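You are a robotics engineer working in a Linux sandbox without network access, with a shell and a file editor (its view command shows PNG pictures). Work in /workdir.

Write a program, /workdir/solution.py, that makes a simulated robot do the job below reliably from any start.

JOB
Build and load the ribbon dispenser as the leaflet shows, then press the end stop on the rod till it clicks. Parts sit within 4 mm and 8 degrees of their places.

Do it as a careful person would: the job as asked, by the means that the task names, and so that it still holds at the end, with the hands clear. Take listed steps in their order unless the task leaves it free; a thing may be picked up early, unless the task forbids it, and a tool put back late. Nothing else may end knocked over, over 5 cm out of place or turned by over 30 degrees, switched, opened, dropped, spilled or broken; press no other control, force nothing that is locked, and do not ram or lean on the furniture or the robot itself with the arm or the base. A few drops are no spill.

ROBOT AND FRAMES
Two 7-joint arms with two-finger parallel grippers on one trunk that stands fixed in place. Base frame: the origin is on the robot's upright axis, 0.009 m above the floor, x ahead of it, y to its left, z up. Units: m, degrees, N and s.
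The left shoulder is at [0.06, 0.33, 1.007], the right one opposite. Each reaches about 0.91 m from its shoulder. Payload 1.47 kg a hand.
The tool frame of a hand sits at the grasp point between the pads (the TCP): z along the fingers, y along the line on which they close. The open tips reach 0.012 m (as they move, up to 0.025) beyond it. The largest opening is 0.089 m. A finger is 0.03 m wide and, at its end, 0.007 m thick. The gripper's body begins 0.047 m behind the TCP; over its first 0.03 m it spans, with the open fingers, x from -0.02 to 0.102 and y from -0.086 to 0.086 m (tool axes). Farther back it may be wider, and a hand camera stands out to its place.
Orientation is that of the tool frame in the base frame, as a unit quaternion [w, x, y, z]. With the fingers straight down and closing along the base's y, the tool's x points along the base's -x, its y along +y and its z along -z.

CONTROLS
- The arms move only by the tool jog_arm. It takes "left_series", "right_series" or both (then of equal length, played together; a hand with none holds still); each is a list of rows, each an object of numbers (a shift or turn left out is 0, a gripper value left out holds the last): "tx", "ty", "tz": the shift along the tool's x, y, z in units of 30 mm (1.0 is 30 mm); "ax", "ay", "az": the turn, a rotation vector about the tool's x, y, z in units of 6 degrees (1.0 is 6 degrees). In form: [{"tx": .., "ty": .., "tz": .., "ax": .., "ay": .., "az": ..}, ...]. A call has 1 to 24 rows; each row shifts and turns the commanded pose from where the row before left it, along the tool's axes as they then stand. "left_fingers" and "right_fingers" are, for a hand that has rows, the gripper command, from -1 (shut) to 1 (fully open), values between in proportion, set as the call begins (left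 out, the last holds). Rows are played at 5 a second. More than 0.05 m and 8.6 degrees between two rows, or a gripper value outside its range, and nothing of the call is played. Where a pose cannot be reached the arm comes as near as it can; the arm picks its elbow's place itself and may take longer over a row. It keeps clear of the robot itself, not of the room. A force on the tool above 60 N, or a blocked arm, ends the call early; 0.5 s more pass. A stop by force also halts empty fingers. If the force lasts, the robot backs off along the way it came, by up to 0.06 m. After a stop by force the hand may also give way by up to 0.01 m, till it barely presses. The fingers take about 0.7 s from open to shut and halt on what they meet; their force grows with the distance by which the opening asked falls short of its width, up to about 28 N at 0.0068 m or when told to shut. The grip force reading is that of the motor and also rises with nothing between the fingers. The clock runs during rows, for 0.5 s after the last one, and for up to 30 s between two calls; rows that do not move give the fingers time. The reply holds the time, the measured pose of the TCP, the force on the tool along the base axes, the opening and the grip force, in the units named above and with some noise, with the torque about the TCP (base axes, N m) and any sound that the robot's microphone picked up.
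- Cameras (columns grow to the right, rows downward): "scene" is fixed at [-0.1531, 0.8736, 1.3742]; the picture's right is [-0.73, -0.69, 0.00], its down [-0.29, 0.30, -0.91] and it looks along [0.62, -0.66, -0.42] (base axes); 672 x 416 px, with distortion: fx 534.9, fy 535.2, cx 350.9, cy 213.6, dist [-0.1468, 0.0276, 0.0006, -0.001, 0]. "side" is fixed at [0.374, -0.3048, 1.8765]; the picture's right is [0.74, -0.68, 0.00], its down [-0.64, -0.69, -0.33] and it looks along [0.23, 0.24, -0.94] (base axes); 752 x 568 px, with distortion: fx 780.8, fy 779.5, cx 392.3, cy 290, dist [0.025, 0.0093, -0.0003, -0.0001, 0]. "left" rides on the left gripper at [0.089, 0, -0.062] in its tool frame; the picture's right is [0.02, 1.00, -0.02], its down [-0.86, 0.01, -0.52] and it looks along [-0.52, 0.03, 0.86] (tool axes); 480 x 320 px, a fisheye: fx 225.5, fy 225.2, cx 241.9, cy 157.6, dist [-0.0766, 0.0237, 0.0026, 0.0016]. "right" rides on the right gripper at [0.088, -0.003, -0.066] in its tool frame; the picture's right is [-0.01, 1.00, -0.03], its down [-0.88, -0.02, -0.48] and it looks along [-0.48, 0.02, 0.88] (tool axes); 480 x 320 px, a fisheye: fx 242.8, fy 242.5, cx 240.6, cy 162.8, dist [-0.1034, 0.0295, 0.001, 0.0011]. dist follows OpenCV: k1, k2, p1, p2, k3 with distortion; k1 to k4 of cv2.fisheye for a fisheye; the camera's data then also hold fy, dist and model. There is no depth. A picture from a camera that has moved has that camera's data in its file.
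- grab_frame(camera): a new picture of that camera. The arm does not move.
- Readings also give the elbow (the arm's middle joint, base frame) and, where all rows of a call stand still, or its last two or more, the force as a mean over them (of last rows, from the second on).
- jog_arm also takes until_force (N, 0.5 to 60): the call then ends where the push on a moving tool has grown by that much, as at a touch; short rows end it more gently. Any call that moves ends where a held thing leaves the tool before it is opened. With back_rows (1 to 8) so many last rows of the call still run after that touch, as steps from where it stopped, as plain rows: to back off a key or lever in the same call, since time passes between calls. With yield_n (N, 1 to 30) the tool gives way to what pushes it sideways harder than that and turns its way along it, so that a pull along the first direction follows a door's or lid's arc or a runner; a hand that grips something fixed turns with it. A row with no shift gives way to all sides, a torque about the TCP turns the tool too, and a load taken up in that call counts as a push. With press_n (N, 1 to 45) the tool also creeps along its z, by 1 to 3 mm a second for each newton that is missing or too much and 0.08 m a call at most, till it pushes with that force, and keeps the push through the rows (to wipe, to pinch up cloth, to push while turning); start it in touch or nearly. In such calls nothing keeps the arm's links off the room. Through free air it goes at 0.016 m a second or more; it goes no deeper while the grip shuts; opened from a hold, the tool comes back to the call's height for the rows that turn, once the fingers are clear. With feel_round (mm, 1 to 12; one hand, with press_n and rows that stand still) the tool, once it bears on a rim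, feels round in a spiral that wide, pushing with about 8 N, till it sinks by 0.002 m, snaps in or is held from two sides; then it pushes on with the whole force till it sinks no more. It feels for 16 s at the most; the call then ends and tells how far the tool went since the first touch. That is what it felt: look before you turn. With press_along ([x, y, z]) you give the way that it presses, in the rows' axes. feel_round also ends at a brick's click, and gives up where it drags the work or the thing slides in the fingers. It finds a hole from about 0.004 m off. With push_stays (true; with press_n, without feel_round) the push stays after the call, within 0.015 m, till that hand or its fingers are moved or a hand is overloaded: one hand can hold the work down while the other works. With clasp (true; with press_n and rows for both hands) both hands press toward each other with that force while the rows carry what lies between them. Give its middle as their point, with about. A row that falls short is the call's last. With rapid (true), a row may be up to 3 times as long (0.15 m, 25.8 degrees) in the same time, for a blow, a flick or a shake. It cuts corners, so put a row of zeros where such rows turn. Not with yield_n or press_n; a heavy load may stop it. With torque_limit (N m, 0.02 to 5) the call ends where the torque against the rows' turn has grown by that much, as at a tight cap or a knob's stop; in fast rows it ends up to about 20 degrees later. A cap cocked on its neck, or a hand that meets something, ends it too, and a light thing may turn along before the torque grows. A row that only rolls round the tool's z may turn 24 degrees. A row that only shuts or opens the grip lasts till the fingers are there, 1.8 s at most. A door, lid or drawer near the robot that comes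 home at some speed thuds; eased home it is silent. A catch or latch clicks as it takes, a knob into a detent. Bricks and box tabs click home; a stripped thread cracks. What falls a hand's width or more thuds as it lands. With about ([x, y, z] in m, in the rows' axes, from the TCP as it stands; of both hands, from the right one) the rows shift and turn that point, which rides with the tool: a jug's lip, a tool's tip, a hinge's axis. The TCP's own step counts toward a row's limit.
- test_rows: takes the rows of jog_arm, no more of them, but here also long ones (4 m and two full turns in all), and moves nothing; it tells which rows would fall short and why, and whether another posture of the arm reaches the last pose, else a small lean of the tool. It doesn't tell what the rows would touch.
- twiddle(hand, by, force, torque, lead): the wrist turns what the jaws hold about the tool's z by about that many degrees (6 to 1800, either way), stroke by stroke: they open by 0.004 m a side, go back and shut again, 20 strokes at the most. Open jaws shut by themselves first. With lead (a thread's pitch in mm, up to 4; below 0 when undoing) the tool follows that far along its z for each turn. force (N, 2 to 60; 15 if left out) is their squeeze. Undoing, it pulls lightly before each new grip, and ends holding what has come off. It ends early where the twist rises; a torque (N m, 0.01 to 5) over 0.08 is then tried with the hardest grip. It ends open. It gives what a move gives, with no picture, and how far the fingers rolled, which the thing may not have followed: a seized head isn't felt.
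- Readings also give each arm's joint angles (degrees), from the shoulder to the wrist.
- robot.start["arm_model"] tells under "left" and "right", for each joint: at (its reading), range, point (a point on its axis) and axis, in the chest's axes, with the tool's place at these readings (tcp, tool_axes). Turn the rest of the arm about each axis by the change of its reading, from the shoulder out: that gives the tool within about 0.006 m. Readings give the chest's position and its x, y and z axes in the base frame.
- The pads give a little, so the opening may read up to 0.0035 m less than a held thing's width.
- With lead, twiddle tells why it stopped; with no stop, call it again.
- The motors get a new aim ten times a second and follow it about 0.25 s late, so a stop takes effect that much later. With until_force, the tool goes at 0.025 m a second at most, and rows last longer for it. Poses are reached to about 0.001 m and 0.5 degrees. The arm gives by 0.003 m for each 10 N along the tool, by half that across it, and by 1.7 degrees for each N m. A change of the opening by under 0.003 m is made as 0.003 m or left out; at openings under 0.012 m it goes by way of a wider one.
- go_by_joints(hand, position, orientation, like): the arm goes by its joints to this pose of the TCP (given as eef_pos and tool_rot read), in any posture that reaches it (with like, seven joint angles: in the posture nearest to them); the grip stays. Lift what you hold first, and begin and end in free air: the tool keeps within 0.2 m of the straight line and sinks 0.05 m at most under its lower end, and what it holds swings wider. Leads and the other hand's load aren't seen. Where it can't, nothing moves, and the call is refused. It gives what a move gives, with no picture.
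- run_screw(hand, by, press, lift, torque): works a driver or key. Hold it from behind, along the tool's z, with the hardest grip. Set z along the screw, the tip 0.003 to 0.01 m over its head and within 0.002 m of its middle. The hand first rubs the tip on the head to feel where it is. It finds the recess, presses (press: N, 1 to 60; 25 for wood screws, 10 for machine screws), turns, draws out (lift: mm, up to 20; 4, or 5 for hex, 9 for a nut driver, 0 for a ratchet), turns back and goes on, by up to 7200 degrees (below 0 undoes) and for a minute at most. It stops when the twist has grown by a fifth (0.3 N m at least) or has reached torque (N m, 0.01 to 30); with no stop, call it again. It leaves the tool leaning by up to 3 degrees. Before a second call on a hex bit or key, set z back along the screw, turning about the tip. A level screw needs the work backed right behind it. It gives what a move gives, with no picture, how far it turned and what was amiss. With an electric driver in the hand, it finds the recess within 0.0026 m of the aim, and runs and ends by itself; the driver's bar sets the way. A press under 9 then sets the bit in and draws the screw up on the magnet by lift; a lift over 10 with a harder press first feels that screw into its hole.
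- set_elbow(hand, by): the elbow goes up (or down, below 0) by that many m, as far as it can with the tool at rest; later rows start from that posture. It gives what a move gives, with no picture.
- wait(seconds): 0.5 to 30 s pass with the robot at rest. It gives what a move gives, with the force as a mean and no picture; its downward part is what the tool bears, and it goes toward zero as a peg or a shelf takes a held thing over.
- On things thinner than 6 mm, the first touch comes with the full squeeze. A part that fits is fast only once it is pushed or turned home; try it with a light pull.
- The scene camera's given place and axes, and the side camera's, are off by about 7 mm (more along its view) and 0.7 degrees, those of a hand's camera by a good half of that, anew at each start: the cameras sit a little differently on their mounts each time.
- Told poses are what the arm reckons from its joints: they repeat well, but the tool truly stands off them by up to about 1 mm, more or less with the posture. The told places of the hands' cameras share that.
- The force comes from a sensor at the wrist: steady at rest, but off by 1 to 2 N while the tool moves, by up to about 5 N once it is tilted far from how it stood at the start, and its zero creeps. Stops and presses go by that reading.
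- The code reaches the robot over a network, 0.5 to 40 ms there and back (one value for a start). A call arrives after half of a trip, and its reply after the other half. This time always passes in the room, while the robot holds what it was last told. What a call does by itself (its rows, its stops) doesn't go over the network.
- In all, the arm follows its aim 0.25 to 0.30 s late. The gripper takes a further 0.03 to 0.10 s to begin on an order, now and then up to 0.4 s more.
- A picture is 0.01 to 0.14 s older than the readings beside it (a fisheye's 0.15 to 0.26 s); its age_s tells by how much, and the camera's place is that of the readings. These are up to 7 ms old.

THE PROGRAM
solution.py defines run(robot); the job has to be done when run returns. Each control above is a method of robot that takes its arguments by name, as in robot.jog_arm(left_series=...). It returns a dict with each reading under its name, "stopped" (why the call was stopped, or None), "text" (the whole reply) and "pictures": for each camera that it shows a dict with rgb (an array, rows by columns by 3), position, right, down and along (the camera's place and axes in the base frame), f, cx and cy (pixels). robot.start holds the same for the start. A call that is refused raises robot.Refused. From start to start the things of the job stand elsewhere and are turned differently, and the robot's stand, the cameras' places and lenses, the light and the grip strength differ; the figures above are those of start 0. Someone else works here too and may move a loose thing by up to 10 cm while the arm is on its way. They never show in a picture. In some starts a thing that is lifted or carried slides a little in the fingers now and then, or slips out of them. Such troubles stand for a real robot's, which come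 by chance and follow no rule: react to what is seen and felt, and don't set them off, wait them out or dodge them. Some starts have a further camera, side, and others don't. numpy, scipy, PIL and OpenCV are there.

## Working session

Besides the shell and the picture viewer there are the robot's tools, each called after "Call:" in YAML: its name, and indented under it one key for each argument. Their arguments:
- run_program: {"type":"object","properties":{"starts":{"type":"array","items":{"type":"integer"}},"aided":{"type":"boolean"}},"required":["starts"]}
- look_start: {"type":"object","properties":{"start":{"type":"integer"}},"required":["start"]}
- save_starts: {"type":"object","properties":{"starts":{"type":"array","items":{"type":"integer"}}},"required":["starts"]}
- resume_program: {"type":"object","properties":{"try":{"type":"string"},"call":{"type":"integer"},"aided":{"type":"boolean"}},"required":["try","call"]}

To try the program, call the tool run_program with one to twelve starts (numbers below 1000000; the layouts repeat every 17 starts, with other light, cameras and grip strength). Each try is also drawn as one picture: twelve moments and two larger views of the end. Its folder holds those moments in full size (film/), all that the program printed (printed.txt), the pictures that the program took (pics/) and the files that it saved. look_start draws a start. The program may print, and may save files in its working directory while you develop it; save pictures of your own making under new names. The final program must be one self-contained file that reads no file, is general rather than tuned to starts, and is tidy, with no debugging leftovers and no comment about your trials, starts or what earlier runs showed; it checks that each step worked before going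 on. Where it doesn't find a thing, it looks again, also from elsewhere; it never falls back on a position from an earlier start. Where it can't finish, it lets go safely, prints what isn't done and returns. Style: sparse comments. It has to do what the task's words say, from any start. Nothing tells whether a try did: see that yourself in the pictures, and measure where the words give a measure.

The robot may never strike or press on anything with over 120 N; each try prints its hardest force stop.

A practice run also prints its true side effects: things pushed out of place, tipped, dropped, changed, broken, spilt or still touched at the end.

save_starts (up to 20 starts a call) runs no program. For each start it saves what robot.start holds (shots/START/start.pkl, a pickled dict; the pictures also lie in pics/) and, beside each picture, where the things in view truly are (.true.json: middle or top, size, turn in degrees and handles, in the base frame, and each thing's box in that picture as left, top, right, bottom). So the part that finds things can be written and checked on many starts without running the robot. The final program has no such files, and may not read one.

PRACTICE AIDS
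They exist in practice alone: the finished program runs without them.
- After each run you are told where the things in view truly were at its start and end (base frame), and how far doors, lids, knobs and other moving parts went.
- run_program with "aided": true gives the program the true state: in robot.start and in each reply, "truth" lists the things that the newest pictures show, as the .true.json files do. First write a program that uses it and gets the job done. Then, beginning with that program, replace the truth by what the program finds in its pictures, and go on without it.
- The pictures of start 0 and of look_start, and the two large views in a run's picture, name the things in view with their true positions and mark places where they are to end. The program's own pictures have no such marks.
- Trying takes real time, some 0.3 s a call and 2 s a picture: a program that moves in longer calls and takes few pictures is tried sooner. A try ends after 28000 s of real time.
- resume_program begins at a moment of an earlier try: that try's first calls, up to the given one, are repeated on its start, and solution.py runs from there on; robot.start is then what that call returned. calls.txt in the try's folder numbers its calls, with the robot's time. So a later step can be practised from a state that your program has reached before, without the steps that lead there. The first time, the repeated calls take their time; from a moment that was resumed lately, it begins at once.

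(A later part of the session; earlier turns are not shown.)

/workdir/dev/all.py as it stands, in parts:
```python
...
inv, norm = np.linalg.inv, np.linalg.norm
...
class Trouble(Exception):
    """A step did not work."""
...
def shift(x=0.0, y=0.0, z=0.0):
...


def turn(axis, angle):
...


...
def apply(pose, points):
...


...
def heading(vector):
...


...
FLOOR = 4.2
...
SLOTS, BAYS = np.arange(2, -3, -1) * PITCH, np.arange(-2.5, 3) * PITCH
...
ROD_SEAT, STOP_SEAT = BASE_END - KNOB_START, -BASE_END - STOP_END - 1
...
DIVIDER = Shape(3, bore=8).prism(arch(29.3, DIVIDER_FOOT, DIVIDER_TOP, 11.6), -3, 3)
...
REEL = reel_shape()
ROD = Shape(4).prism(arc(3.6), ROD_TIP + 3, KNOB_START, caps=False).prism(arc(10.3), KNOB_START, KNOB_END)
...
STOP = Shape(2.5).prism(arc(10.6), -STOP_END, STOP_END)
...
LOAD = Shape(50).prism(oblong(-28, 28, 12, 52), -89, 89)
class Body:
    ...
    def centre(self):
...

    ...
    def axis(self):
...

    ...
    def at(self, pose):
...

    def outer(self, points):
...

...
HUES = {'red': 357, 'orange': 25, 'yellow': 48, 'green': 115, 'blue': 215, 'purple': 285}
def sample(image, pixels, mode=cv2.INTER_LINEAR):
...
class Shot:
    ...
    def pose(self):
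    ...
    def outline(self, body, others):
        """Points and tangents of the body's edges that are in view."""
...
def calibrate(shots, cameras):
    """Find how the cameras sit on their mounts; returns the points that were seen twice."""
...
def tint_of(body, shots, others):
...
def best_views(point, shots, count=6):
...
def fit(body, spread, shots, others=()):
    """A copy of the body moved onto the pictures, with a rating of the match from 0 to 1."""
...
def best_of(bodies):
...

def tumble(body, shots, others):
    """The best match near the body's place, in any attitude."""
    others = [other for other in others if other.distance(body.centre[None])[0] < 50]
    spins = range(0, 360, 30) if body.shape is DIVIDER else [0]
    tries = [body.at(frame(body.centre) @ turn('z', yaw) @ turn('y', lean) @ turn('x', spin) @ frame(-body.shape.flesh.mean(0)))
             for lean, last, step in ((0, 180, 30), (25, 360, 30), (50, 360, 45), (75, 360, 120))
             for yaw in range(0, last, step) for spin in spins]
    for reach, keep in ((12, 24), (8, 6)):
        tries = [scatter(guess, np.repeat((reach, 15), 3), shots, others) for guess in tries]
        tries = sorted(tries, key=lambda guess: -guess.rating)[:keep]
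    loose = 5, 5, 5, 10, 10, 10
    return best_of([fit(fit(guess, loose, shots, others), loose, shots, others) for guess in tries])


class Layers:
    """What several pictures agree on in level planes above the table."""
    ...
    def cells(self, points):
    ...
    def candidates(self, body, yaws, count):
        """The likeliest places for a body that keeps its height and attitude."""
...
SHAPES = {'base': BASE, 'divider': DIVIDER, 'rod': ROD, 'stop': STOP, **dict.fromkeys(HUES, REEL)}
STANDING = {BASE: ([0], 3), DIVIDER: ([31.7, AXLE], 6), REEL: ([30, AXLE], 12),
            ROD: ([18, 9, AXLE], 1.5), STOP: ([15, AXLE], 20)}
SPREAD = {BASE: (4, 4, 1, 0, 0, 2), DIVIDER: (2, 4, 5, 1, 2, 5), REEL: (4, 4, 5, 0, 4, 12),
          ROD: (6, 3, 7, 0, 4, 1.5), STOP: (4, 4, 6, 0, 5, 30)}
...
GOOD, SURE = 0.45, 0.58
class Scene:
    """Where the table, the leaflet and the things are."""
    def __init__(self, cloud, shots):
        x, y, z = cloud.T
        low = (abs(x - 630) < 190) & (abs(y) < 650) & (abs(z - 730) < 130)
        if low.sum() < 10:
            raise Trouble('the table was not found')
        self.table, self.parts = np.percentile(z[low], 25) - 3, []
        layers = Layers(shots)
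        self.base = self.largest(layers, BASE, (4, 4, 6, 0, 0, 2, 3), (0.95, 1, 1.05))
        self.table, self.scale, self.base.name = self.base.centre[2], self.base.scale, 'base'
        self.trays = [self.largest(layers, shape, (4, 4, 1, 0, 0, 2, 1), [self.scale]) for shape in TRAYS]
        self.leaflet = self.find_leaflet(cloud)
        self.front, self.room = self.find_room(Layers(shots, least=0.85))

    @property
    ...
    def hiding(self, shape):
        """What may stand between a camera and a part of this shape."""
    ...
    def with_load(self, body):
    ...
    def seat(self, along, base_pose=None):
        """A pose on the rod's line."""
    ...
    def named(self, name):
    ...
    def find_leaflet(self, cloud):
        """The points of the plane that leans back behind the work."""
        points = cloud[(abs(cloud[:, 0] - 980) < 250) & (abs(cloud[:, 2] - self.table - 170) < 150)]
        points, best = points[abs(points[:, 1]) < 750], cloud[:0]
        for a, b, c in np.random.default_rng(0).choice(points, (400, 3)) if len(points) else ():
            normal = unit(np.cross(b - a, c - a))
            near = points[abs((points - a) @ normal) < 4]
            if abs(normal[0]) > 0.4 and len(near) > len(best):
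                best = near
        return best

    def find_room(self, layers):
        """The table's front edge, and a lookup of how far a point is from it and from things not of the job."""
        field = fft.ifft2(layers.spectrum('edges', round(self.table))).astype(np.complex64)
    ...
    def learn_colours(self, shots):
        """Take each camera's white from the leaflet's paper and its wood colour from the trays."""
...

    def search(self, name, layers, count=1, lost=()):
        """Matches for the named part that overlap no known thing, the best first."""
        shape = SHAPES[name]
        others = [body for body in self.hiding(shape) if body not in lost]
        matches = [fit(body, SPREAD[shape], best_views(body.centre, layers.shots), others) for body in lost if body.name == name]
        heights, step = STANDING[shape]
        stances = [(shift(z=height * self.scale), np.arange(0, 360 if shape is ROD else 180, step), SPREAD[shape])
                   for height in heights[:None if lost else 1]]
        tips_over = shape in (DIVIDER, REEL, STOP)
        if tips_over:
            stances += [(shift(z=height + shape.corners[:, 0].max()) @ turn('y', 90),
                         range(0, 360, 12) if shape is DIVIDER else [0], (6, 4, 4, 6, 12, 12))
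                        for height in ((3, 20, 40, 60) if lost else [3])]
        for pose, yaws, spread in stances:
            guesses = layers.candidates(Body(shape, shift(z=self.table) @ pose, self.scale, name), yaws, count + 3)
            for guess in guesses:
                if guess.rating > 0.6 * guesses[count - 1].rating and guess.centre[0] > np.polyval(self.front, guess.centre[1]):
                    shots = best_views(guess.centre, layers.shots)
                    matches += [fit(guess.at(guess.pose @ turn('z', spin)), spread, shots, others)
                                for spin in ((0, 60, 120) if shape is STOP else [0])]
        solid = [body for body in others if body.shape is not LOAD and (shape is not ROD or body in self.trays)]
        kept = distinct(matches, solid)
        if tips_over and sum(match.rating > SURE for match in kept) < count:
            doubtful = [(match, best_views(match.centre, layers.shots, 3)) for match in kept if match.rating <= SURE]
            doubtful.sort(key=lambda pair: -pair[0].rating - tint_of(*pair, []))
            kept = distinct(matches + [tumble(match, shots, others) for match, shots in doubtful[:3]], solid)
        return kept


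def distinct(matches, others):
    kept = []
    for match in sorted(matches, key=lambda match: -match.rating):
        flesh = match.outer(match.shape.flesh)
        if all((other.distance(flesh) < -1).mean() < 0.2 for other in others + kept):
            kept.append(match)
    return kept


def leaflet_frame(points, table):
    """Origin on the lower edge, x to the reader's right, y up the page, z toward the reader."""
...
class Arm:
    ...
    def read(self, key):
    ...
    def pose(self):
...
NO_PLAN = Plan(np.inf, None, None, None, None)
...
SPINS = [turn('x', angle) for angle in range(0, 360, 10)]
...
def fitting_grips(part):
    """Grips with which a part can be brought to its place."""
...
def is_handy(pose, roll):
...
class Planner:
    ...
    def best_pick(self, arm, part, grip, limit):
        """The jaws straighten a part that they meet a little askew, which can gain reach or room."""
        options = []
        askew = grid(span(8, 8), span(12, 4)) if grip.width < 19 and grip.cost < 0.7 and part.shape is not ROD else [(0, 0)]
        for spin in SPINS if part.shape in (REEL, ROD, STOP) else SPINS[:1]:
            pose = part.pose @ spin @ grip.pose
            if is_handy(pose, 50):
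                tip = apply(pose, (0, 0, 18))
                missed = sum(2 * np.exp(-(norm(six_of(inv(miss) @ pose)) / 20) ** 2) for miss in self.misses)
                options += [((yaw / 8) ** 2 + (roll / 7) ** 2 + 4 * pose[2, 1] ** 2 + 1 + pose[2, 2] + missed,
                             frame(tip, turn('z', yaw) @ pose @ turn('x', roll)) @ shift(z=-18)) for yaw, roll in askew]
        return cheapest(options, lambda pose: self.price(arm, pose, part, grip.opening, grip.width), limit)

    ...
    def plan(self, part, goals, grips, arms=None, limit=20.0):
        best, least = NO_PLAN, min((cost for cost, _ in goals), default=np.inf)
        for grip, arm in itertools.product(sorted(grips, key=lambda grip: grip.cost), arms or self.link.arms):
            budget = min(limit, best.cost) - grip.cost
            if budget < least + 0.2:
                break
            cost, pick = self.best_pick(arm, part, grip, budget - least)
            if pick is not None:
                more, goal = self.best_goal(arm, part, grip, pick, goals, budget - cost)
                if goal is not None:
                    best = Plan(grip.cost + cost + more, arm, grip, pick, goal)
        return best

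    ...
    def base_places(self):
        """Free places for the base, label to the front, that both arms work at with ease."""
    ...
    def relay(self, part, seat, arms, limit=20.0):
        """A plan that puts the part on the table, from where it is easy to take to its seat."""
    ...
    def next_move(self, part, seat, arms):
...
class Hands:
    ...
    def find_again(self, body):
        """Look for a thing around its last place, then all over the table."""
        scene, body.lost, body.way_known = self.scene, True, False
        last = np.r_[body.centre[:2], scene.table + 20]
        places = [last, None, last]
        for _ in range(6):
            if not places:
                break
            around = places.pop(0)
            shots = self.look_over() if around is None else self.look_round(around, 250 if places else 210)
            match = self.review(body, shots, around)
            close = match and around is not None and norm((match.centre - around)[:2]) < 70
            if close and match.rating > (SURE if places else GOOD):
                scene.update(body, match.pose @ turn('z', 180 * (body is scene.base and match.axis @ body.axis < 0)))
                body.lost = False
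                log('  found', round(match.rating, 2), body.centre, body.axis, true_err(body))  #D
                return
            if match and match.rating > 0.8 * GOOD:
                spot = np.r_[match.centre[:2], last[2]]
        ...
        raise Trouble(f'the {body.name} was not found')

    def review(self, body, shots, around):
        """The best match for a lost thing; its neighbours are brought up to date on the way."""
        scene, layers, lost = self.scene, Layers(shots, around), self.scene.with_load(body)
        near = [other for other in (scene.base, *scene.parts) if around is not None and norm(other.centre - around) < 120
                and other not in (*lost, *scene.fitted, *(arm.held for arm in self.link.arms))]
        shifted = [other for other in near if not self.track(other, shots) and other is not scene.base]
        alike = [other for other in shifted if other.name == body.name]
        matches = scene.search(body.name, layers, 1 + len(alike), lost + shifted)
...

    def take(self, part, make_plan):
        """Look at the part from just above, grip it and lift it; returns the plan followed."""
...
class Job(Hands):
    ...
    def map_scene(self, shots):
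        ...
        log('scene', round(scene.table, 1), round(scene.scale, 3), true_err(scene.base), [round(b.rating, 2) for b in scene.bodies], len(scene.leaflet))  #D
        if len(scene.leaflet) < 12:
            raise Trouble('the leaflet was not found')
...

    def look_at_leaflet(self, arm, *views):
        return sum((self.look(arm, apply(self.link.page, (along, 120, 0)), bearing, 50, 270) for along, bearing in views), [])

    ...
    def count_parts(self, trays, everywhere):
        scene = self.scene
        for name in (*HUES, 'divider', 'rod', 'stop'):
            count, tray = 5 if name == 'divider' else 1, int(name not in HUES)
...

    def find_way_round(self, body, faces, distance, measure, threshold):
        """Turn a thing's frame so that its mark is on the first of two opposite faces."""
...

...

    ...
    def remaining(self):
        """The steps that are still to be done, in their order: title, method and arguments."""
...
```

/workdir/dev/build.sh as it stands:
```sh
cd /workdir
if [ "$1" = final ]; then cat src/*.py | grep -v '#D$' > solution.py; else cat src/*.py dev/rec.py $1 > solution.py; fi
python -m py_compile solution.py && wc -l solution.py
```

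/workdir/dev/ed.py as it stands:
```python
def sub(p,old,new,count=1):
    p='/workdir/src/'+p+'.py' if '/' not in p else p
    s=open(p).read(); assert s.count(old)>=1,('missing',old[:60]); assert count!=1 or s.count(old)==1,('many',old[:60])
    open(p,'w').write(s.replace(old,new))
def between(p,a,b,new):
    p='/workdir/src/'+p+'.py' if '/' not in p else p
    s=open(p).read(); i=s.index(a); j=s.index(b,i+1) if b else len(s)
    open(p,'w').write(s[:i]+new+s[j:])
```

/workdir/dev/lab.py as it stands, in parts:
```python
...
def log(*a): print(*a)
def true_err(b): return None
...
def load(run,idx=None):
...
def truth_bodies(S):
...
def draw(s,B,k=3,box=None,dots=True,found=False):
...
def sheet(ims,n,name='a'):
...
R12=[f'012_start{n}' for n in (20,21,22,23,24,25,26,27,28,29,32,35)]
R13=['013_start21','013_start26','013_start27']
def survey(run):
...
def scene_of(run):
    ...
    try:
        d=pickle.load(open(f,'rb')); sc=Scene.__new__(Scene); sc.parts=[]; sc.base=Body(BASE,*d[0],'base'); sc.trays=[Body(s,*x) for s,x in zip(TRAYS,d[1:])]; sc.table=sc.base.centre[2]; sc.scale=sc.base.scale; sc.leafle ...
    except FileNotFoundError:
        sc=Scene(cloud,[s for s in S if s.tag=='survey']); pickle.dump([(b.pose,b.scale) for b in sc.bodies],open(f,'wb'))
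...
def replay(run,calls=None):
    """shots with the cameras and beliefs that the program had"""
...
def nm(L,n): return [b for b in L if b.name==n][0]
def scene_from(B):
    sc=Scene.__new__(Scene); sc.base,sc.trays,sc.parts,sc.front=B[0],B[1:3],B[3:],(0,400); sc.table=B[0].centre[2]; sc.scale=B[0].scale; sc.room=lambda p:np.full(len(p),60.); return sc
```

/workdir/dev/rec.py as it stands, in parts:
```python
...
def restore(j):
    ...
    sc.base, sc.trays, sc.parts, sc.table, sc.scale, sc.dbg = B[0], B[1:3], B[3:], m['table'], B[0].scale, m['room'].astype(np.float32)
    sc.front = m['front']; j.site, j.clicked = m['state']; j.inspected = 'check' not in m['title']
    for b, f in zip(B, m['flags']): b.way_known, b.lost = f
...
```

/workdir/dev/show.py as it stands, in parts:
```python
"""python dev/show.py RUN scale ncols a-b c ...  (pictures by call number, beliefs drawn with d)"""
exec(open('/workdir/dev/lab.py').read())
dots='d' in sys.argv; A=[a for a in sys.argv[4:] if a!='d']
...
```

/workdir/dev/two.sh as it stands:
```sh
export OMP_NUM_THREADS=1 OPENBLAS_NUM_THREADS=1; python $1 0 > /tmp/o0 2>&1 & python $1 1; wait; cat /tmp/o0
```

```bash
cd /workdir && cat > /tmp/t2.py <<'EOF'
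exec(open('/workdir/dev/lab.py').read())
ims=[]
for run in ['016_start8','016_start14']:
    S=[s for s in replay(run,[(0,75)]) if s.tag.startswith('finding')]; cams=list({s.camera for s in S}); cloud=calibrate(S,cams); sc=Scene(cloud,S); sc.learn_colours(S)
    print([(s.i,s.d['cam'][0]) for s in S])
    T=truth_bodies(S); V=best_views(sc.trays[1].centre,S,3); print([s.i for s in V])
    M=sc.search('divider',Layers(V,sc.trays[1].centre),5)
    for m in M: print(round(m.rating,2),m.centre,m.axis,m.pose[2,:3],min([m.centre-b.centre for b in T if b.name=='divider'],key=norm))
    ims+=[draw(s,M[:6],2.5,(560,420)) for s in V]
sheet(ims,3)
EOF
python /tmp/t2.py
```

```text
[(5, 'l'), (8, 'l'), (12, 'l'), (15, 'l'), (18, 'l'), (22, 'r'), (25, 'r'), (29, 'r'), (32, 'r'), (35, 'r'), (40, 'l'), (44, 'l'), (49, 'l'), (54, 'l'), (58, 'l'), (62, 'r'), (67, 'r'), (72, 'r')]
[62, 67, 72]
0.71 [ 702.91 -347.5   745.43] [0.09 1.   0.01] [ 0.01 -0.02  1.  ] [ 1.91 -0.5   0.21]
0.69 [ 681.91 -391.5   745.31] [-0.33 -0.94  0.  ] [ 0.   -0.01  1.  ] [ 1.91 -0.5   0.09]
0.64 [ 689.45 -263.98  745.58] [ 0.09  1.   -0.02] [-0.02 -0.01  1.  ] [1.45 0.02 0.35]
0.6 [ 694.64 -419.94  745.38] [0.09 1.   0.02] [0.02 0.01 1.  ] [ 1.64 -0.94  0.16]
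0.55 [ 706.69 -290.42  745.53] [0.07 0.99 0.12] [ 0.12 -0.02  0.99] [1.69 1.58 0.31]
0.33 [ 703.03 -357.07  724.7 ] [ 0.07  0.03 -1.  ] [-1.   -0.06  0.04] [  2.03 -10.07 -20.53]
0.33 [ 696.88 -386.56  729.97] [ 0.01 -0.02 -1.  ] [-1.   -0.02 -0.02] [ 16.88   4.44 -15.25]
0.28 [ 720.43 -225.03  716.08] [ 0.06  0.2  -0.98] [-0.98 -0.04  0.21] [ 32.43  38.97 -29.14]
0.27 [ 711.79 -258.22  725.29] [ 0.08 -0.33 -0.94] [-0.94 -0.08 -0.33] [ 23.79   5.78 -19.93]
0.26 [ 708.23 -378.49  751.56] [-0.99  0.13  0.01] [ 0.01 -0.02  1.  ] [28.23 12.51  6.34]
0.23 [ 711.4  -317.31  724.8 ] [ 0.2   0.06 -0.98] [-0.98 -0.19  0.08] [  6.4  -25.31 -20.42]
0.2 [ 621.96 -365.98  754.45] [ 0.99 -0.07  0.09] [ 0.09 -0.    1.  ] [-58.04  25.02   9.23]
0.16 [ 581.5  -225.69  723.34] [-0.08 -0.14 -0.99] [-0.99 -0.07  0.14] [-106.5    38.31  -21.88]
0.14 [ 550.36 -266.32  747.51] [ 1.    0.02 -0.05] [-0.05 -0.    1.  ] [-137.64   -2.32    2.29]
[(5, 'l'), (8, 'l'), (12, 'l'), (15, 'l'), (18, 'l'), (22, 'r'), (25, 'r'), (29, 'r'), (32, 'r'), (35, 'r'), (40, 'l'), (44, 'l'), (49, 'l'), (54, 'l'), (58, 'l'), (64, 'r'), (69, 'r'), (74, 'r')]
[74, 64, 69]
0.78 [ 675.51 -424.04  753.48] [-0.03  1.    0.01] [ 0.01 -0.01  1.  ] [ 1.51 -0.04 -0.97]
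0.72 [ 671.42 -318.19  754.06] [0.22 0.97 0.01] [ 0.01 -0.01  1.  ] [ 0.42  0.81 -0.39]
0.72 [ 649.34 -279.24  754.25] [-0.26  0.97  0.  ] [ 0. -0.  1.] [ 0.34  0.76 -0.2 ]
0.72 [ 670.09 -246.46  754.36] [-0.03  1.   -0.  ] [-0. -0.  1.] [ 0.09  0.54 -0.09]
0.71 [ 669.78 -394.48  753.93] [0.04 1.   0.  ] [0. 0. 1.] [ 0.78  0.52 -0.52]
0.69 [ 806.9  -398.28  739.17] [ 0.63 -0.09 -0.77] [-0.77  0.02  0.64] [132.9   25.72 -15.28]
0.4 [ 680.43 -231.82  731.52] [ 0.16 -0.13 -0.98] [-0.98  0.15  0.14] [ 10.43  15.18 -22.93]
0.36 [ 687.86 -453.17  729.25] [ 0.04  0.11 -0.99] [-0.99  0.04 -0.11] [ 13.86 -29.17 -25.2 ]
0.3 [ 663.77 -258.93  732.29] [ 0.14 -0.25 -0.96] [-0.96 -0.2  -0.21] [ -6.23 -11.93 -22.16]
0.27 [ 594.01 -340.22  753.44] [0.99 0.03 0.11] [ 0.11 -0.01  0.99] [-76.99 -21.22  -1.01]
0.26 [ 626.12 -237.42  730.53] [ 0.1  -0.17 -0.98] [-0.98 -0.17  0.1 ] [-43.88   9.58 -23.92]
0.25 [ 573.   -403.11  731.26] [ 0.15 -0.24 -0.96] [-0.96  0.24 -0.15] [-96.    -8.11 -23.19]
0.21 [ 563.04 -237.5   729.97] [ 0.02 -0.2  -0.98] [-0.98  0.2  -0.01] [-85.96  42.5  -24.48]
0.18 [ 513.52 -354.83  759.52] [ 1.   -0.05 -0.06] [-0.06 -0.02  1.  ] [-135.48  -74.83    5.07]
```

View /workdir/v/a.png

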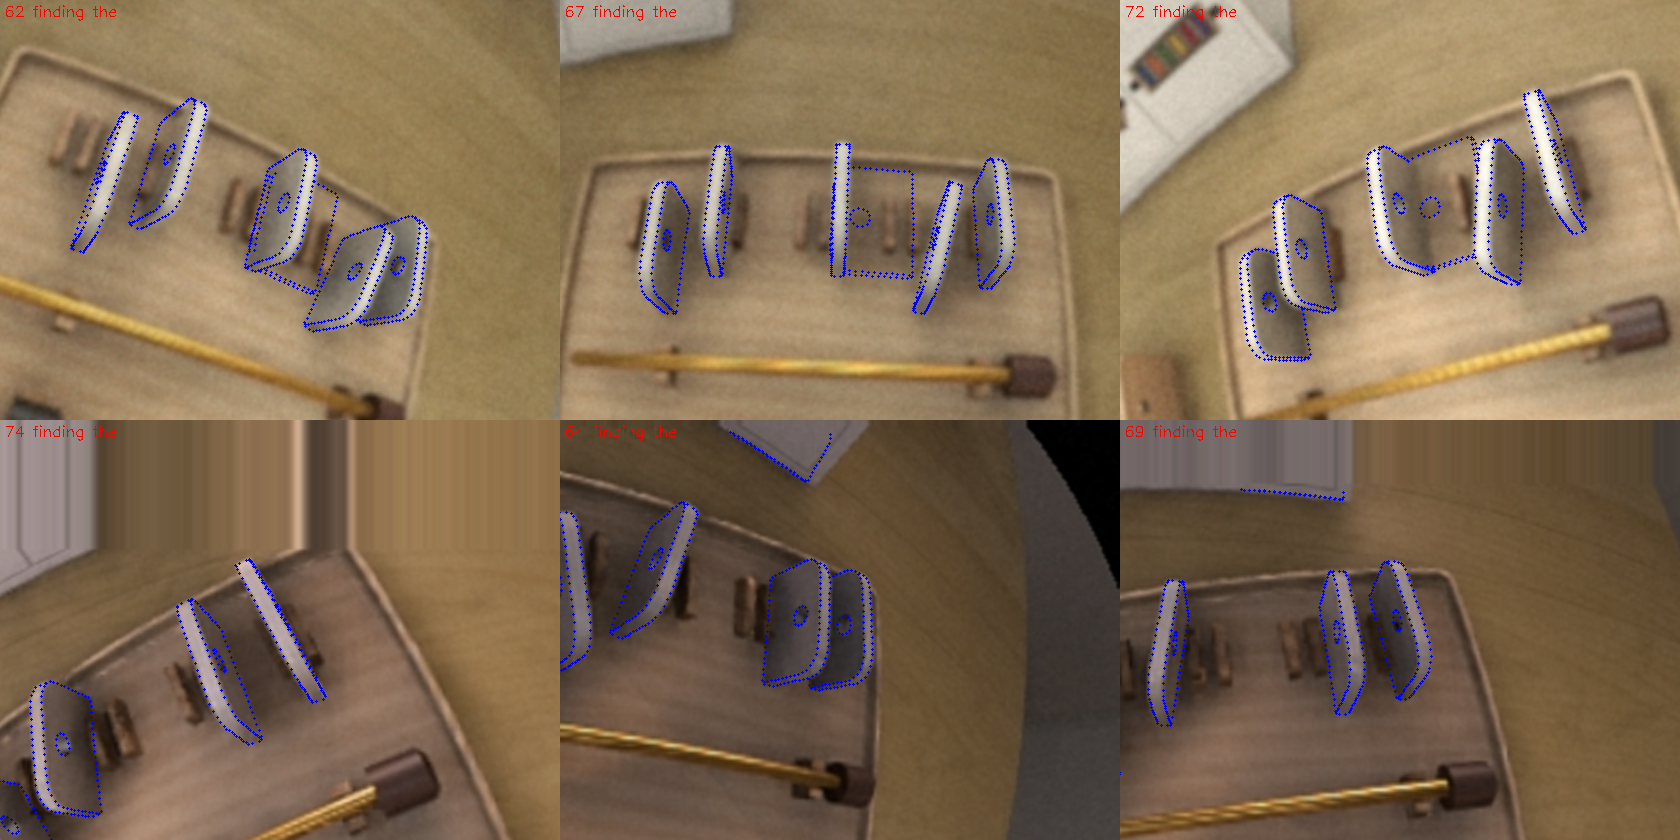

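```bash
cd /workdir && cat > /tmp/e.py <<'EOF'
exec(open('/workdir/dev/ed.py').read())
sub('50_scene', """        self.leaflet = self.find_leaflet(cloud)
""", """        self.leaflet = self.find_leaflet(cloud)
        self.page = leaflet_frame(self.leaflet, self.table)
""")
sub('50_scene', """                best = near
        return best
""", """                best = near
        if len(best) < 12:
            raise Trouble('the leaflet was not found')
        return best
""")
between('50_scene', "    def search(self", "def distinct", '''    def is_on_table(self, body):
        across, _, before = apply(inv(self.page), body.centre)
        return body.centre[0] > np.polyval(self.front, body.centre[1]) and (before > 12 or abs(across) > 300)

    def search(self, name, layers, lost=()):
        """The best match for the named thing that overlaps nothing known."""
        shape = SHAPES[name]
        others = [body for body in self.hiding(shape) if body not in lost]
        solid = [body for body in others if body.shape is not LOAD and (shape is not ROD or body in self.trays)]
        matches = [fit(body, SPREAD[shape], best_views(body.centre, layers.shots), others) for body in lost if body.name == name]
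        heights, step = STANDING[shape]
        stances = [(shift(z=height * self.scale), np.arange(0, 360 if shape is ROD else 180, step), SPREAD[shape])
                   for height in heights[:None if lost else 1]]
        tips_over = shape in (DIVIDER, REEL, STOP)
        if tips_over:
            stances += [(shift(z=height + shape.corners[:, 0].max()) @ turn('y', 90),
                         range(0, 360, 12) if shape is DIVIDER else [0], (6, 4, 4, 6, 12, 12))
                        for height in ((3, 20, 40, 60) if lost else [3])]
        alike = [body.centre for body in others if body.name == name]
        for pose, yaws, spread in stances:
            guesses = layers.candidates(Body(shape, shift(z=self.table) @ pose, self.scale, name), yaws, len(alike) + 7)
            guesses = [guess for guess in guesses if self.is_on_table(guess)
                       and all(norm((guess.centre - centre)[:2]) > 8 for centre in alike)][:4]
            for guess in guesses:
                if guess.rating > 0.6 * guesses[0].rating:
                    shots = best_views(guess.centre, layers.shots)
                    matches += [fit(guess.at(guess.pose @ turn('z', spin)), spread, shots, others)
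                                for spin in ((0, 60, 120) if shape is STOP else [0])]
        kept = distinct(filter(self.is_on_table, matches), solid)
        if tips_over and kept and kept[0].rating < SURE:
            doubtful = [(match, best_views(match.centre, layers.shots, 3)) for match in kept]
            doubtful.sort(key=lambda pair: -pair[0].rating - tint_of(*pair, []))
            matches += [tumble(match, shots, others) for match, shots in doubtful[:3]]
            kept = distinct(filter(self.is_on_table, matches), solid)
        self.last = kept  #D
        return kept[0] if kept else Body(shape, self.trays[shape is not REEL].pose, self.scale, name)


''')
sub('80_hands', """            close = match and around is not None and""", """            close = around is not None and""")
sub('80_hands', "            if match and match.rating > 0.8 * GOOD:", "            if match.rating > 0.8 * GOOD:")
between('80_hands', "        alike = [other for other in shifted", "    def take(", '''        for other in list(shifted):
            match = scene.search(other.name, layers, lost + shifted)
            log('  shifted', other.name, round(match.rating, 2), match.centre - other.centre, match.axis)  #D
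            if match.rating > SURE:
                other.pose, other.way_known = match.pose, False
                shifted.remove(other)
        match = scene.search(body.name, layers, lost + shifted)
        log('  review', body.name, [(round(m.rating, 2), m.centre, m.axis[2].round(1)) for m in scene.last[:3]])  #D
        return match

''')
sub('80_hands', """                and other not in (*lost, *scene.fitted,""", """                and not other.lost and other not in (*lost, *scene.fitted,""")
sub('80_hands', """        scene, layers, lost = self.scene, Layers(shots, around), self.scene.with_load(body)
""", """        scene, layers = self.scene, Layers(shots, around)
        lost = [other for other in scene.bodies if other.lost or other in scene.with_load(body)]
""")
sub('80_hands', "and not other.lost and other not in", "and other not in")
between('90_job', "        if len(scene.leaflet) < 12:", "    def look_at_leaflet", """        self.scene, self.planner, self.link.page = scene, Planner(self.link, scene), scene.page

""")
between('90_job', "        for name in (*HUES, 'divider', 'rod', 'stop'):", "    def find_way_round", """        for name in (*HUES, *['divider'] * len(SLOTS), 'rod', 'stop'):
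            part = scene.search(name, trays[name not in HUES])
            if part.rating < GOOD:
                part = best_of([part, scene.search(name, everywhere)])
            log(' ', name, [round(m.rating, 2) for m in scene.last[:2]], true_err(part), part.axis[2].round(2))  #D
            part.lost = part.rating < GOOD
            scene.parts.append(part)

""")
sub('/workdir/dev/rec.py', "    sc.front = m['front'];", "    sc.front, sc.page = m['front'], m['page'];")
sub('/workdir/dev/lab.py', "sc.front=(0,400)\n", "sc.front=(0,400); sc.page=leaflet_frame(sc.leaflet,sc.table)\n")
sub('/workdir/dev/lab.py', "def scene_from(B):\n    sc=Scene.__new__(Scene);", "def scene_from(B,run=None):\n    sc=Scene.__new__(Scene); m=list(pickle.load(open(f'/workdir/runs/{run}/marks.pkl','rb')).values())[-1]; sc.page=m['page']; R=m['room'].astype(np.float32); L=Layers([]);")
sub('/workdir/dev/lab.py', "sc.room=lambda p:np.full(len(p),60.)", "sc.room=lambda p:sample(R,L.cells(p)[None])[0]; sc.front=m.get('front',(0,400))")
EOF
python /tmp/e.py
cat > /tmp/t1.py <<'EOF'
exec(open('/workdir/dev/lab.py').read())
runs=(R13+['016_start0','016_start8','016_start13','016_start14','012_start20','012_start28','012_start29'])[int(sys.argv[1])::2]
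for run in runs:
    if run[:3]=='016':
        S=[s for s in replay(run,[(0,75)]) if s.tag.startswith('finding')]; cams=list({s.camera for s in S}); cloud=calibrate(S,cams); sc=Scene(cloud,S); sc.learn_colours(S)
    else:
        S,cams,sc=scene_of(run)
    T=truth_bodies(S); t=time.time()
    out=[]
    L=[Layers(best_views(tr.centre,S,3),tr.centre) for tr in sc.trays]
    for name in (*['divider']*5,'rod','stop'):
        m=sc.search(name,L[name not in HUES]); sc.parts+=[m]
        e=min([norm(m.centre-b.centre) for b in T if b.name==name] or [-1])
        out.append(f'{name[:2]} {m.rating:.2f}'+(f' ERR{e:.0f}' if e>4.5 else '')+(f' tilt{m.axis[2]:.2f}' if abs(m.axis[2])>.05 else ''))
    out.append('6th %.2f'%sc.search('divider',L[1]).rating)
    print(run[4:],' '.join(out).replace('0.','.'),round(time.time()-t),flush=True)
if sys.argv[1]=='0':
  for run,calls,name in [('016_start8',(374,388),'yellow'),('016_start8',(402,415),'yellow'),('016_start0',(228,251),'divider'),('016_start0',(310,338),'divider')]:
    S=replay(run,[calls]); print(run,calls,[s.i for s in S])
    S=S[:3] if name!='divider' else S[-3:]; sc=scene_from(S[0].B,run); T=[b for s in S for b in s.T if b.name==name]
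    p=max(sc.named(name),key=lambda p:0 if p in sc.fitted else min(norm(p.centre-b.centre) for b in T)); t=time.time()
    m=sc.search(name,Layers(S,p.centre),[p]); print('  ',[round(k.rating,2) for k in sc.last[:3]],m.centre,m.axis,min([m.centre-b.centre for b in T],key=norm),round(time.time()-t))
EOF
bash dev/two.sh /tmp/t1.py
```

```text
start26 di .81 di .76 di .75 di .71 di .59 ro .73 st .68 6th .67 5
start0 di .75 di .74 di .68 di .67 di .66 ro .73 st .71 tilt-.05 6th .43 8
start13 di .82 di .81 di .75 di .73 di .72 ro .78 st .64 6th .25 10
start20 di .74 di .69 di .66 ERR5 di .56 ERR6 di .54 ERR5 ro .75 ERR5 st .61 ERR7 6th .39 22
start29 di .72 ERR7 di .66 ERR8 di .64 ERR7 di .58 ERR7 tilt-.06 di .64 tilt.20 ro .75 st .54 tilt-.05 6th .34 16
start21 di .74 di .71 di .69 di .68 di .72 ERR40 tilt-.30 ro .66 ERR8 tilt.07 st .62 6th .60 13
start27 di .73 di .71 di .66 di .66 di .61 ro .61 st .59 6th .47 9
start8 di .71 di .69 di .64 di .60 di .50 ERR9 tilt-.23 ro .73 st .72 tilt-.09 6th .28 18
start14 di .77 di .72 di .72 di .72 di .71 ro .77 ERR7 tilt.05 st .64 6th .31 9
start28 di .74 di .71 di .69 tilt.07 di .66 di .51 ro .72 ERR8 st .59 6th .63 17
016_start8 (374, 388) [379, 384, 388]
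   [np.float64(0.68), np.float64(0.32), np.float64(0.3)] [734.11 163.89 745.38] [-0.92  0.39  0.  ] [ 1.11 -0.11  1.38] 1
016_start8 (402, 415) [405, 409, 414]
   [np.float64(0.62), np.float64(0.25), np.float64(0.24)] [734.05 163.86 745.43] [-0.92  0.39  0.  ] [ 1.05 -0.14  1.43] 1
016_start0 (228, 251) [228, 233, 237, 242, 246, 251]
   [np.float64(0.87), np.float64(0.51), np.float64(0.47)] [ 697.54 -306.75  717.31] [ 0.03  0.   -1.  ] [-6.46  3.25 -6.9 ] 1
016_start0 (310, 338) [310, 315, 320, 324, 329, 334, 338]
   [np.float64(0.74), np.float64(0.38), np.float64(0.31)] [ 746.88 -347.31  728.48] [ 0.03  0.07 -1.  ] [ 3.88  5.69 -5.74] 1
```

```bash
cd /workdir && cat > /tmp/t2.py <<'EOF'
exec(open('/workdir/dev/lab.py').read())
ims=[]
for run,n in [('013_start21',5),('013_start26',6),('012_start28',6),('016_start8',5)]:
    if run[:3]=='016':
        S=[s for s in replay(run,[(0,75)]) if s.tag.startswith('finding')]; cams=sorted({s.camera for s in S},key=id); cloud=calibrate(S,cams); sc=Scene(cloud,S); sc.learn_colours(S)
    else:
        S,cams,sc=scene_of(run)
    T=truth_bodies(S); V=best_views(sc.trays[1].centre,S,3); L=Layers(V,sc.trays[1].centre)
    for k in range(n): m=sc.search('divider',L); sc.parts.append(m)
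    print(run,[s.i for s in V],[(round(float(k.rating),2),k.centre-[0,0,sc.table],k.axis[2].round(2),apply(inv(sc.page),k.centre)) for k in sc.last[:2]],[len(s.outline(m,sc.parts[:-1])[0]) for s in V])
    ims+=[draw(s,[m]+[p for p in sc.parts[:-1] if 0],2.5,(400,280)) for s in V]
sheet(ims,3)
EOF
python /tmp/t2.py
```

```text
013_start21 [20, 21, 23] [(0.72, array([ 702.6 , -423.09,   -7.77]), np.float64(-0.3), array([225.65, -79.82, 124.12])), (0.6, array([ 690.79, -373.52,   -8.28]), np.float64(-0.37), array([176.83, -87.49, 136.55]))] [109, 54, 0]
013_start26 [23, 20, 21] [(0.67, array([ 440.09, -423.18,    9.86]), np.float64(-0.58), array([ 139.3 , -191.88,  352.1 ])), (0.5, array([ 413.54, -427.51,   13.49]), np.float64(-0.85), array([ 146.82, -201.65,  376.28]))] [52, 0, 94]
012_start28 [16, 17, 8] [(0.46, array([ 618.48, -422.58,    6.64]), np.float64(-0.42), array([ 328.83, -113.8 ,  209.46])), (0.43, array([ 655.7 , -363.42,   -4.61]), np.float64(0.12), array([ 268.82, -105.56,  172.84]))] [52, 30, 63]
016_start8 [62, 67, 72] [(0.55, array([ 706.69, -290.42,   28.28]), np.float64(0.12), array([213.69, -44.55, 135.66])), (0.5, array([ 718.08, -262.19,   -0.36]), np.float64(-0.43), array([185.53, -63.76, 111.48]))] [112, 112, 112]
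```

View /workdir/v/a.png

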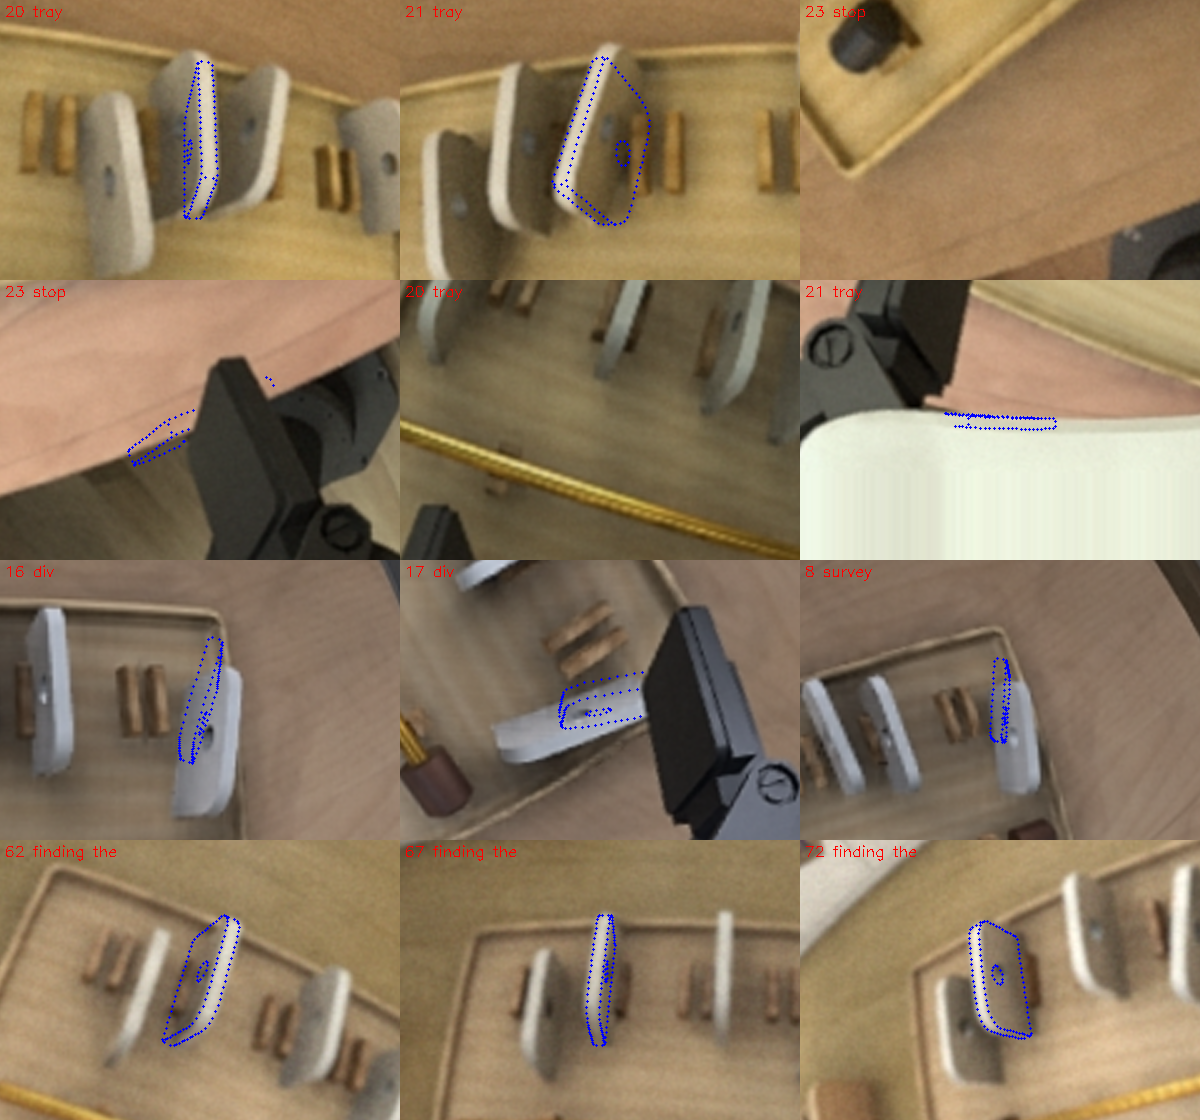

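```bash
cd /workdir && cat > /tmp/e.py <<'EOF'
exec(open('/workdir/dev/ed.py').read())
sub('50_scene', """        return body.centre[0] > np.polyval(self.front, body.centre[1]) and (before > 12 or abs(across) > 300)
""", """        return (body.centre[0] > np.polyval(self.front, body.centre[1]) and (before > 12 or abs(across) > 300)
                and body.outer(body.shape.corners)[:, 2].min() > self.table - 6)
""")
sub('45_find', """    return best_of([fit(fit(guess, loose, shots, others), loose, shots, others) for guess in tries])
""", """    best = best_of([fit(fit(guess, loose, shots, others), loose, shots, others) for guess in tries])
    best.rating *= 0.9
    return best
""")
sub('45_find', '''def tumble(body, shots, others):
    """The best match near the body's place, in any attitude."""''', '''def tumble(body, shots, others, is_possible):
    """The best match near the body's place in any attitude, rated down for that freedom."""''')
sub('45_find', "key=lambda guess: -guess.rating)[:keep]", "key=lambda guess: -guess.rating - is_possible(guess))[:keep]")
sub('50_scene', "tumble(match, shots, others) for", "tumble(match, shots, others, self.is_on_table) for")
EOF
python /tmp/e.py; bash dev/two.sh /tmp/t1.py | sed 's/np.float64//g'
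```

```text
start26 di .81 di .76 di .75 di .71 di .59 ro .73 st .68 6th .25 9
start0 di .75 di .74 di .68 di .67 di .66 ro .73 st .71 tilt-.05 6th .22 9
start13 di .82 di .81 di .75 di .73 di .72 ro .78 st .64 6th .25 10
start20 di .74 di .69 di .66 ERR5 di .56 ERR6 di .54 ERR5 ro .75 ERR5 st .61 ERR7 6th .39 23
start29 di .72 ERR7 di .66 ERR8 di .64 ERR7 di .58 ERR7 tilt-.06 di .57 tilt.20 ro .75 st .53 tilt-.06 6th .34 17
start21 di .74 di .71 di .69 di .68 di .55 ERR6 ro .66 ERR8 tilt.07 st .62 6th .40 14
start27 di .73 di .71 di .66 di .66 di .61 ro .61 st .57 6th .33 10
start8 di .71 di .69 di .64 di .60 di .45 ro .73 st .72 tilt-.09 6th .28 19
start14 di .77 di .72 di .72 di .72 di .71 ro .77 ERR7 tilt.05 st .64 6th .31 11
start28 di .74 di .71 di .69 tilt.07 di .66 di .51 ro .72 ERR8 st .59 6th .23 17
016_start8 (374, 388) [379, 384, 388]
   [(0.68), (0.32), (0.3)] [734.11 163.89 745.38] [-0.92  0.39  0.  ] [ 1.11 -0.11  1.38] 1
016_start8 (402, 415) [405, 409, 414]
   [(0.62), (0.25), (0.24)] [734.05 163.86 745.43] [-0.92  0.39  0.  ] [ 1.05 -0.14  1.43] 1
016_start0 (228, 251) [228, 233, 237, 242, 246, 251]
   [(0.87), (0.51), (0.47)] [ 697.54 -306.75  717.31] [ 0.03  0.   -1.  ] [-6.46  3.25 -6.9 ] 1
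016_start0 (310, 338) [310, 315, 320, 324, 329, 334, 338]
   [(0.74), (0.38), (0.31)] [ 746.88 -347.31  728.48] [ 0.03  0.07 -1.  ] [ 3.88  5.69 -5.74] 1
```

```bash
cd /workdir && cat > /tmp/t3.py <<'EOF'
exec(open('/workdir/dev/lab.py').read())
import types
run='016_start0'
S=replay(run,[(310,338)])[-3:]; sc=scene_from(S[0].B,run)
job=Job(types.SimpleNamespace(start=S[0].d['read'])); job.scene=sc; link=job.link; link.page=sc.page; P=job.planner=Planner(link,sc)
def show(tag,f):
    t=time.time(); p=f()
    print(tag,round(time.time()-t,1),'s',None if p is NO_PLAN else (round(p.cost,2),p.arm.name,round(p.grip.width),np.degrees(np.arcsin(p.pick[2,:2])),p.goal[:3,3],p.goal[2,:3]))
T=[b for s in S for b in s.T if b.name=='divider']
p=max(sc.named('divider'),key=lambda p:0 if p in sc.fitted else min(norm(p.centre-b.centre) for b in T))
p.pose=sc.search('divider',Layers(S,p.centre),[p]).pose
for d in sc.named('divider'):
    if d not in sc.fitted: show(f'div {d.axis[2]:.1f}',lambda:P.next_move(d,sc.seat(0),None))
for c in ('red','blue'): show(c,lambda:P.next_move(sc.named(c)[0],sc.seat(46),None))
rod,stop=sc.named('rod')[0],sc.named('stop')[0]
for k in range(2):
    show('rod',lambda:P.next_move(rod,sc.seat(ROD_SEAT),[link.right])); rod.pose=rod.pose@turn('z',180)
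    show('stop',lambda:P.next_move(stop,sc.seat(STOP_SEAT),[link.left])); stop.pose=stop.pose@turn('z',180)
show('rod relay',lambda:P.relay(rod,sc.seat(ROD_SEAT),[link.right]))
stop.pose=stop.pose@shift(0,30,0)@turn('y',90); show('stop fallen',lambda:P.next_move(stop,sc.seat(STOP_SEAT),[link.left]))
r=sc.named('red')[0]; r.pose=sc.trays[0].pose@shift(0,0,FLOOR+8.7)@turn('y',90); show('reel flat',lambda:P.next_move(r,sc.seat(46),None))
t=time.time(); pl=P.base_places(); print(len(pl),[(round(c,2),q[:2,3],round(heading(q[:3,0]))) for c,q in pl[:3]],time.time()-t)
show('base',lambda:P.plan(sc.base,pl[:12],fitting_grips(sc.base)))
job.order=list(HUES); print([s[0] for s in job.remaining()])
EOF
python /tmp/t3.py 2>&1 | sed 's/np.float64//g; s/array//g' | tail -30; bash dev/build.sh
```

```text
div -1.0 9.9 s ((3.22), 'right', 56, ([ 3.98, -1.86]), ([550. ,  90. , 713.1]), ([-1.,  0.,  0.]))
red 0.3 s ((0.42), 'left', 17, ([0.13, 0.38]), ([639.6 , -11.95, 747.9 ]), ([0., 0., 1.]))
blue 0.3 s ((0.48), 'left', 17, ([10.07,  0.5 ]), ([639.6 , -11.95, 747.9 ]), ([0., 0., 1.]))
rod 0.0 s ((0.31), 'right', 20, ([-0.74,  0.01]), ([640.59,  28.72, 747.9 ]), ([0., 0., 1.]))
stop 0.1 s ((3.24), 'left', 20, ([-3.48, 19.99]), ([643.28, 138.86, 747.9 ]), ([0., 0., 1.]))
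rod 0.0 s ((0.82), 'right', 20, ([ 0.74, -0.01]), ([640.59,  28.72, 747.9 ]), ([0., 0., 1.]))
stop 0.1 s ((2.05), 'left', 20, ([ 13.32, -10.01]), ([643.28, 138.86, 747.9 ]), ([0., 0., 1.]))
rod relay 3.9 s ((1.27), 'right', 20, ([9.26, 0.01]), ([550.  ,  90.  , 720.14]), ([0., 0., 1.]))
stop fallen 77.4 s ((2.33), 'right', 20, ([-16.74,  -1.22]), ([550.  ,  90.  , 720.43]), ([0., 0., 1.]))
reel flat 76.9 s ((1.88), 'left', 50, ([-20.,   0.]), ([550.  ,  90.  , 735.08]), ([0., 0., 1.]))
30 [((0.81), ([640.  ,  32.38]), -90), ((0.83), ([620.  ,  32.38]), -90), ((0.92), ([600.  ,  32.38]), -90)] 0.8651816844940186
base 0.2 s ((1.33), 'left', 68, ([0., 0.]), ([640.  ,  32.38, 710.21]), ([0., 0., 1.]))
['setting the base', 'fitting divider 5', 'loading the red reel', 'loading the orange reel', 'loading the yellow reel', 'loading the green reel', 'loading the blue reel', 'loading the purple reel', 'checking the dispenser', 'threading the rod', 'putting on the end stop', 'pressing the end stop home']
2058 solution.py
```

```bash
cd /workdir && cat > /tmp/e.py <<'EOF'
exec(open('/workdir/dev/ed.py').read())
sub('70_plan', "        for spin in SPINS if part.shape in (REEL, ROD, STOP) else SPINS[:1]:", "        for spin in SPINS[::3 if part.has_fallen else 1] if part.shape in (REEL, ROD, STOP) else SPINS[:1]:")
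sub('70_plan', """            if budget < least + 0.2:
                break
            cost, pick = self.best_pick(arm, part, grip, budget - least)
""", """            if budget < least + 0.2:
                break
            cheapest_goal = min((cost for cost, goal in goals if is_handy(goal @ grip.pose, 25)), default=np.inf)
            cost, pick = self.best_pick(arm, part, grip, budget - cheapest_goal - 0.2)
""")
EOF
python /tmp/e.py; python /tmp/t3.py 2>&1 | sed 's/np.float64//g; s/array//g' | grep -E 'fallen|flat|div -|relay|red'; bash dev/build.sh
```

```text
div -1.0 9.3 s ((3.22), 'right', 56, ([ 3.98, -1.86]), ([550. ,  90. , 713.1]), ([-1.,  0.,  0.]))
red 0.2 s ((0.42), 'left', 17, ([0.13, 0.38]), ([639.6 , -11.95, 747.9 ]), ([0., 0., 1.]))
rod relay 2.7 s ((1.27), 'right', 20, ([9.26, 0.01]), ([550.  ,  90.  , 720.14]), ([0., 0., 1.]))
stop fallen 22.4 s ((2.67), 'right', 20, ([-16.52,  -0.03]), ([550.  ,  90.  , 720.43]), ([0., 0., 1.]))
reel flat 13.9 s ((1.88), 'left', 50, ([-20.,   0.]), ([550.  ,  90.  , 735.08]), ([0., 0., 1.]))
['setting the base', 'fitting divider 5', 'loading the red reel', 'loading the orange reel', 'loading the yellow reel', 'loading the green reel', 'loading the blue reel', 'loading the purple reel', 'checking the dispenser', 'threading the rod', 'putting on the end stop', 'pressing the end stop home']
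2059 solution.py
```

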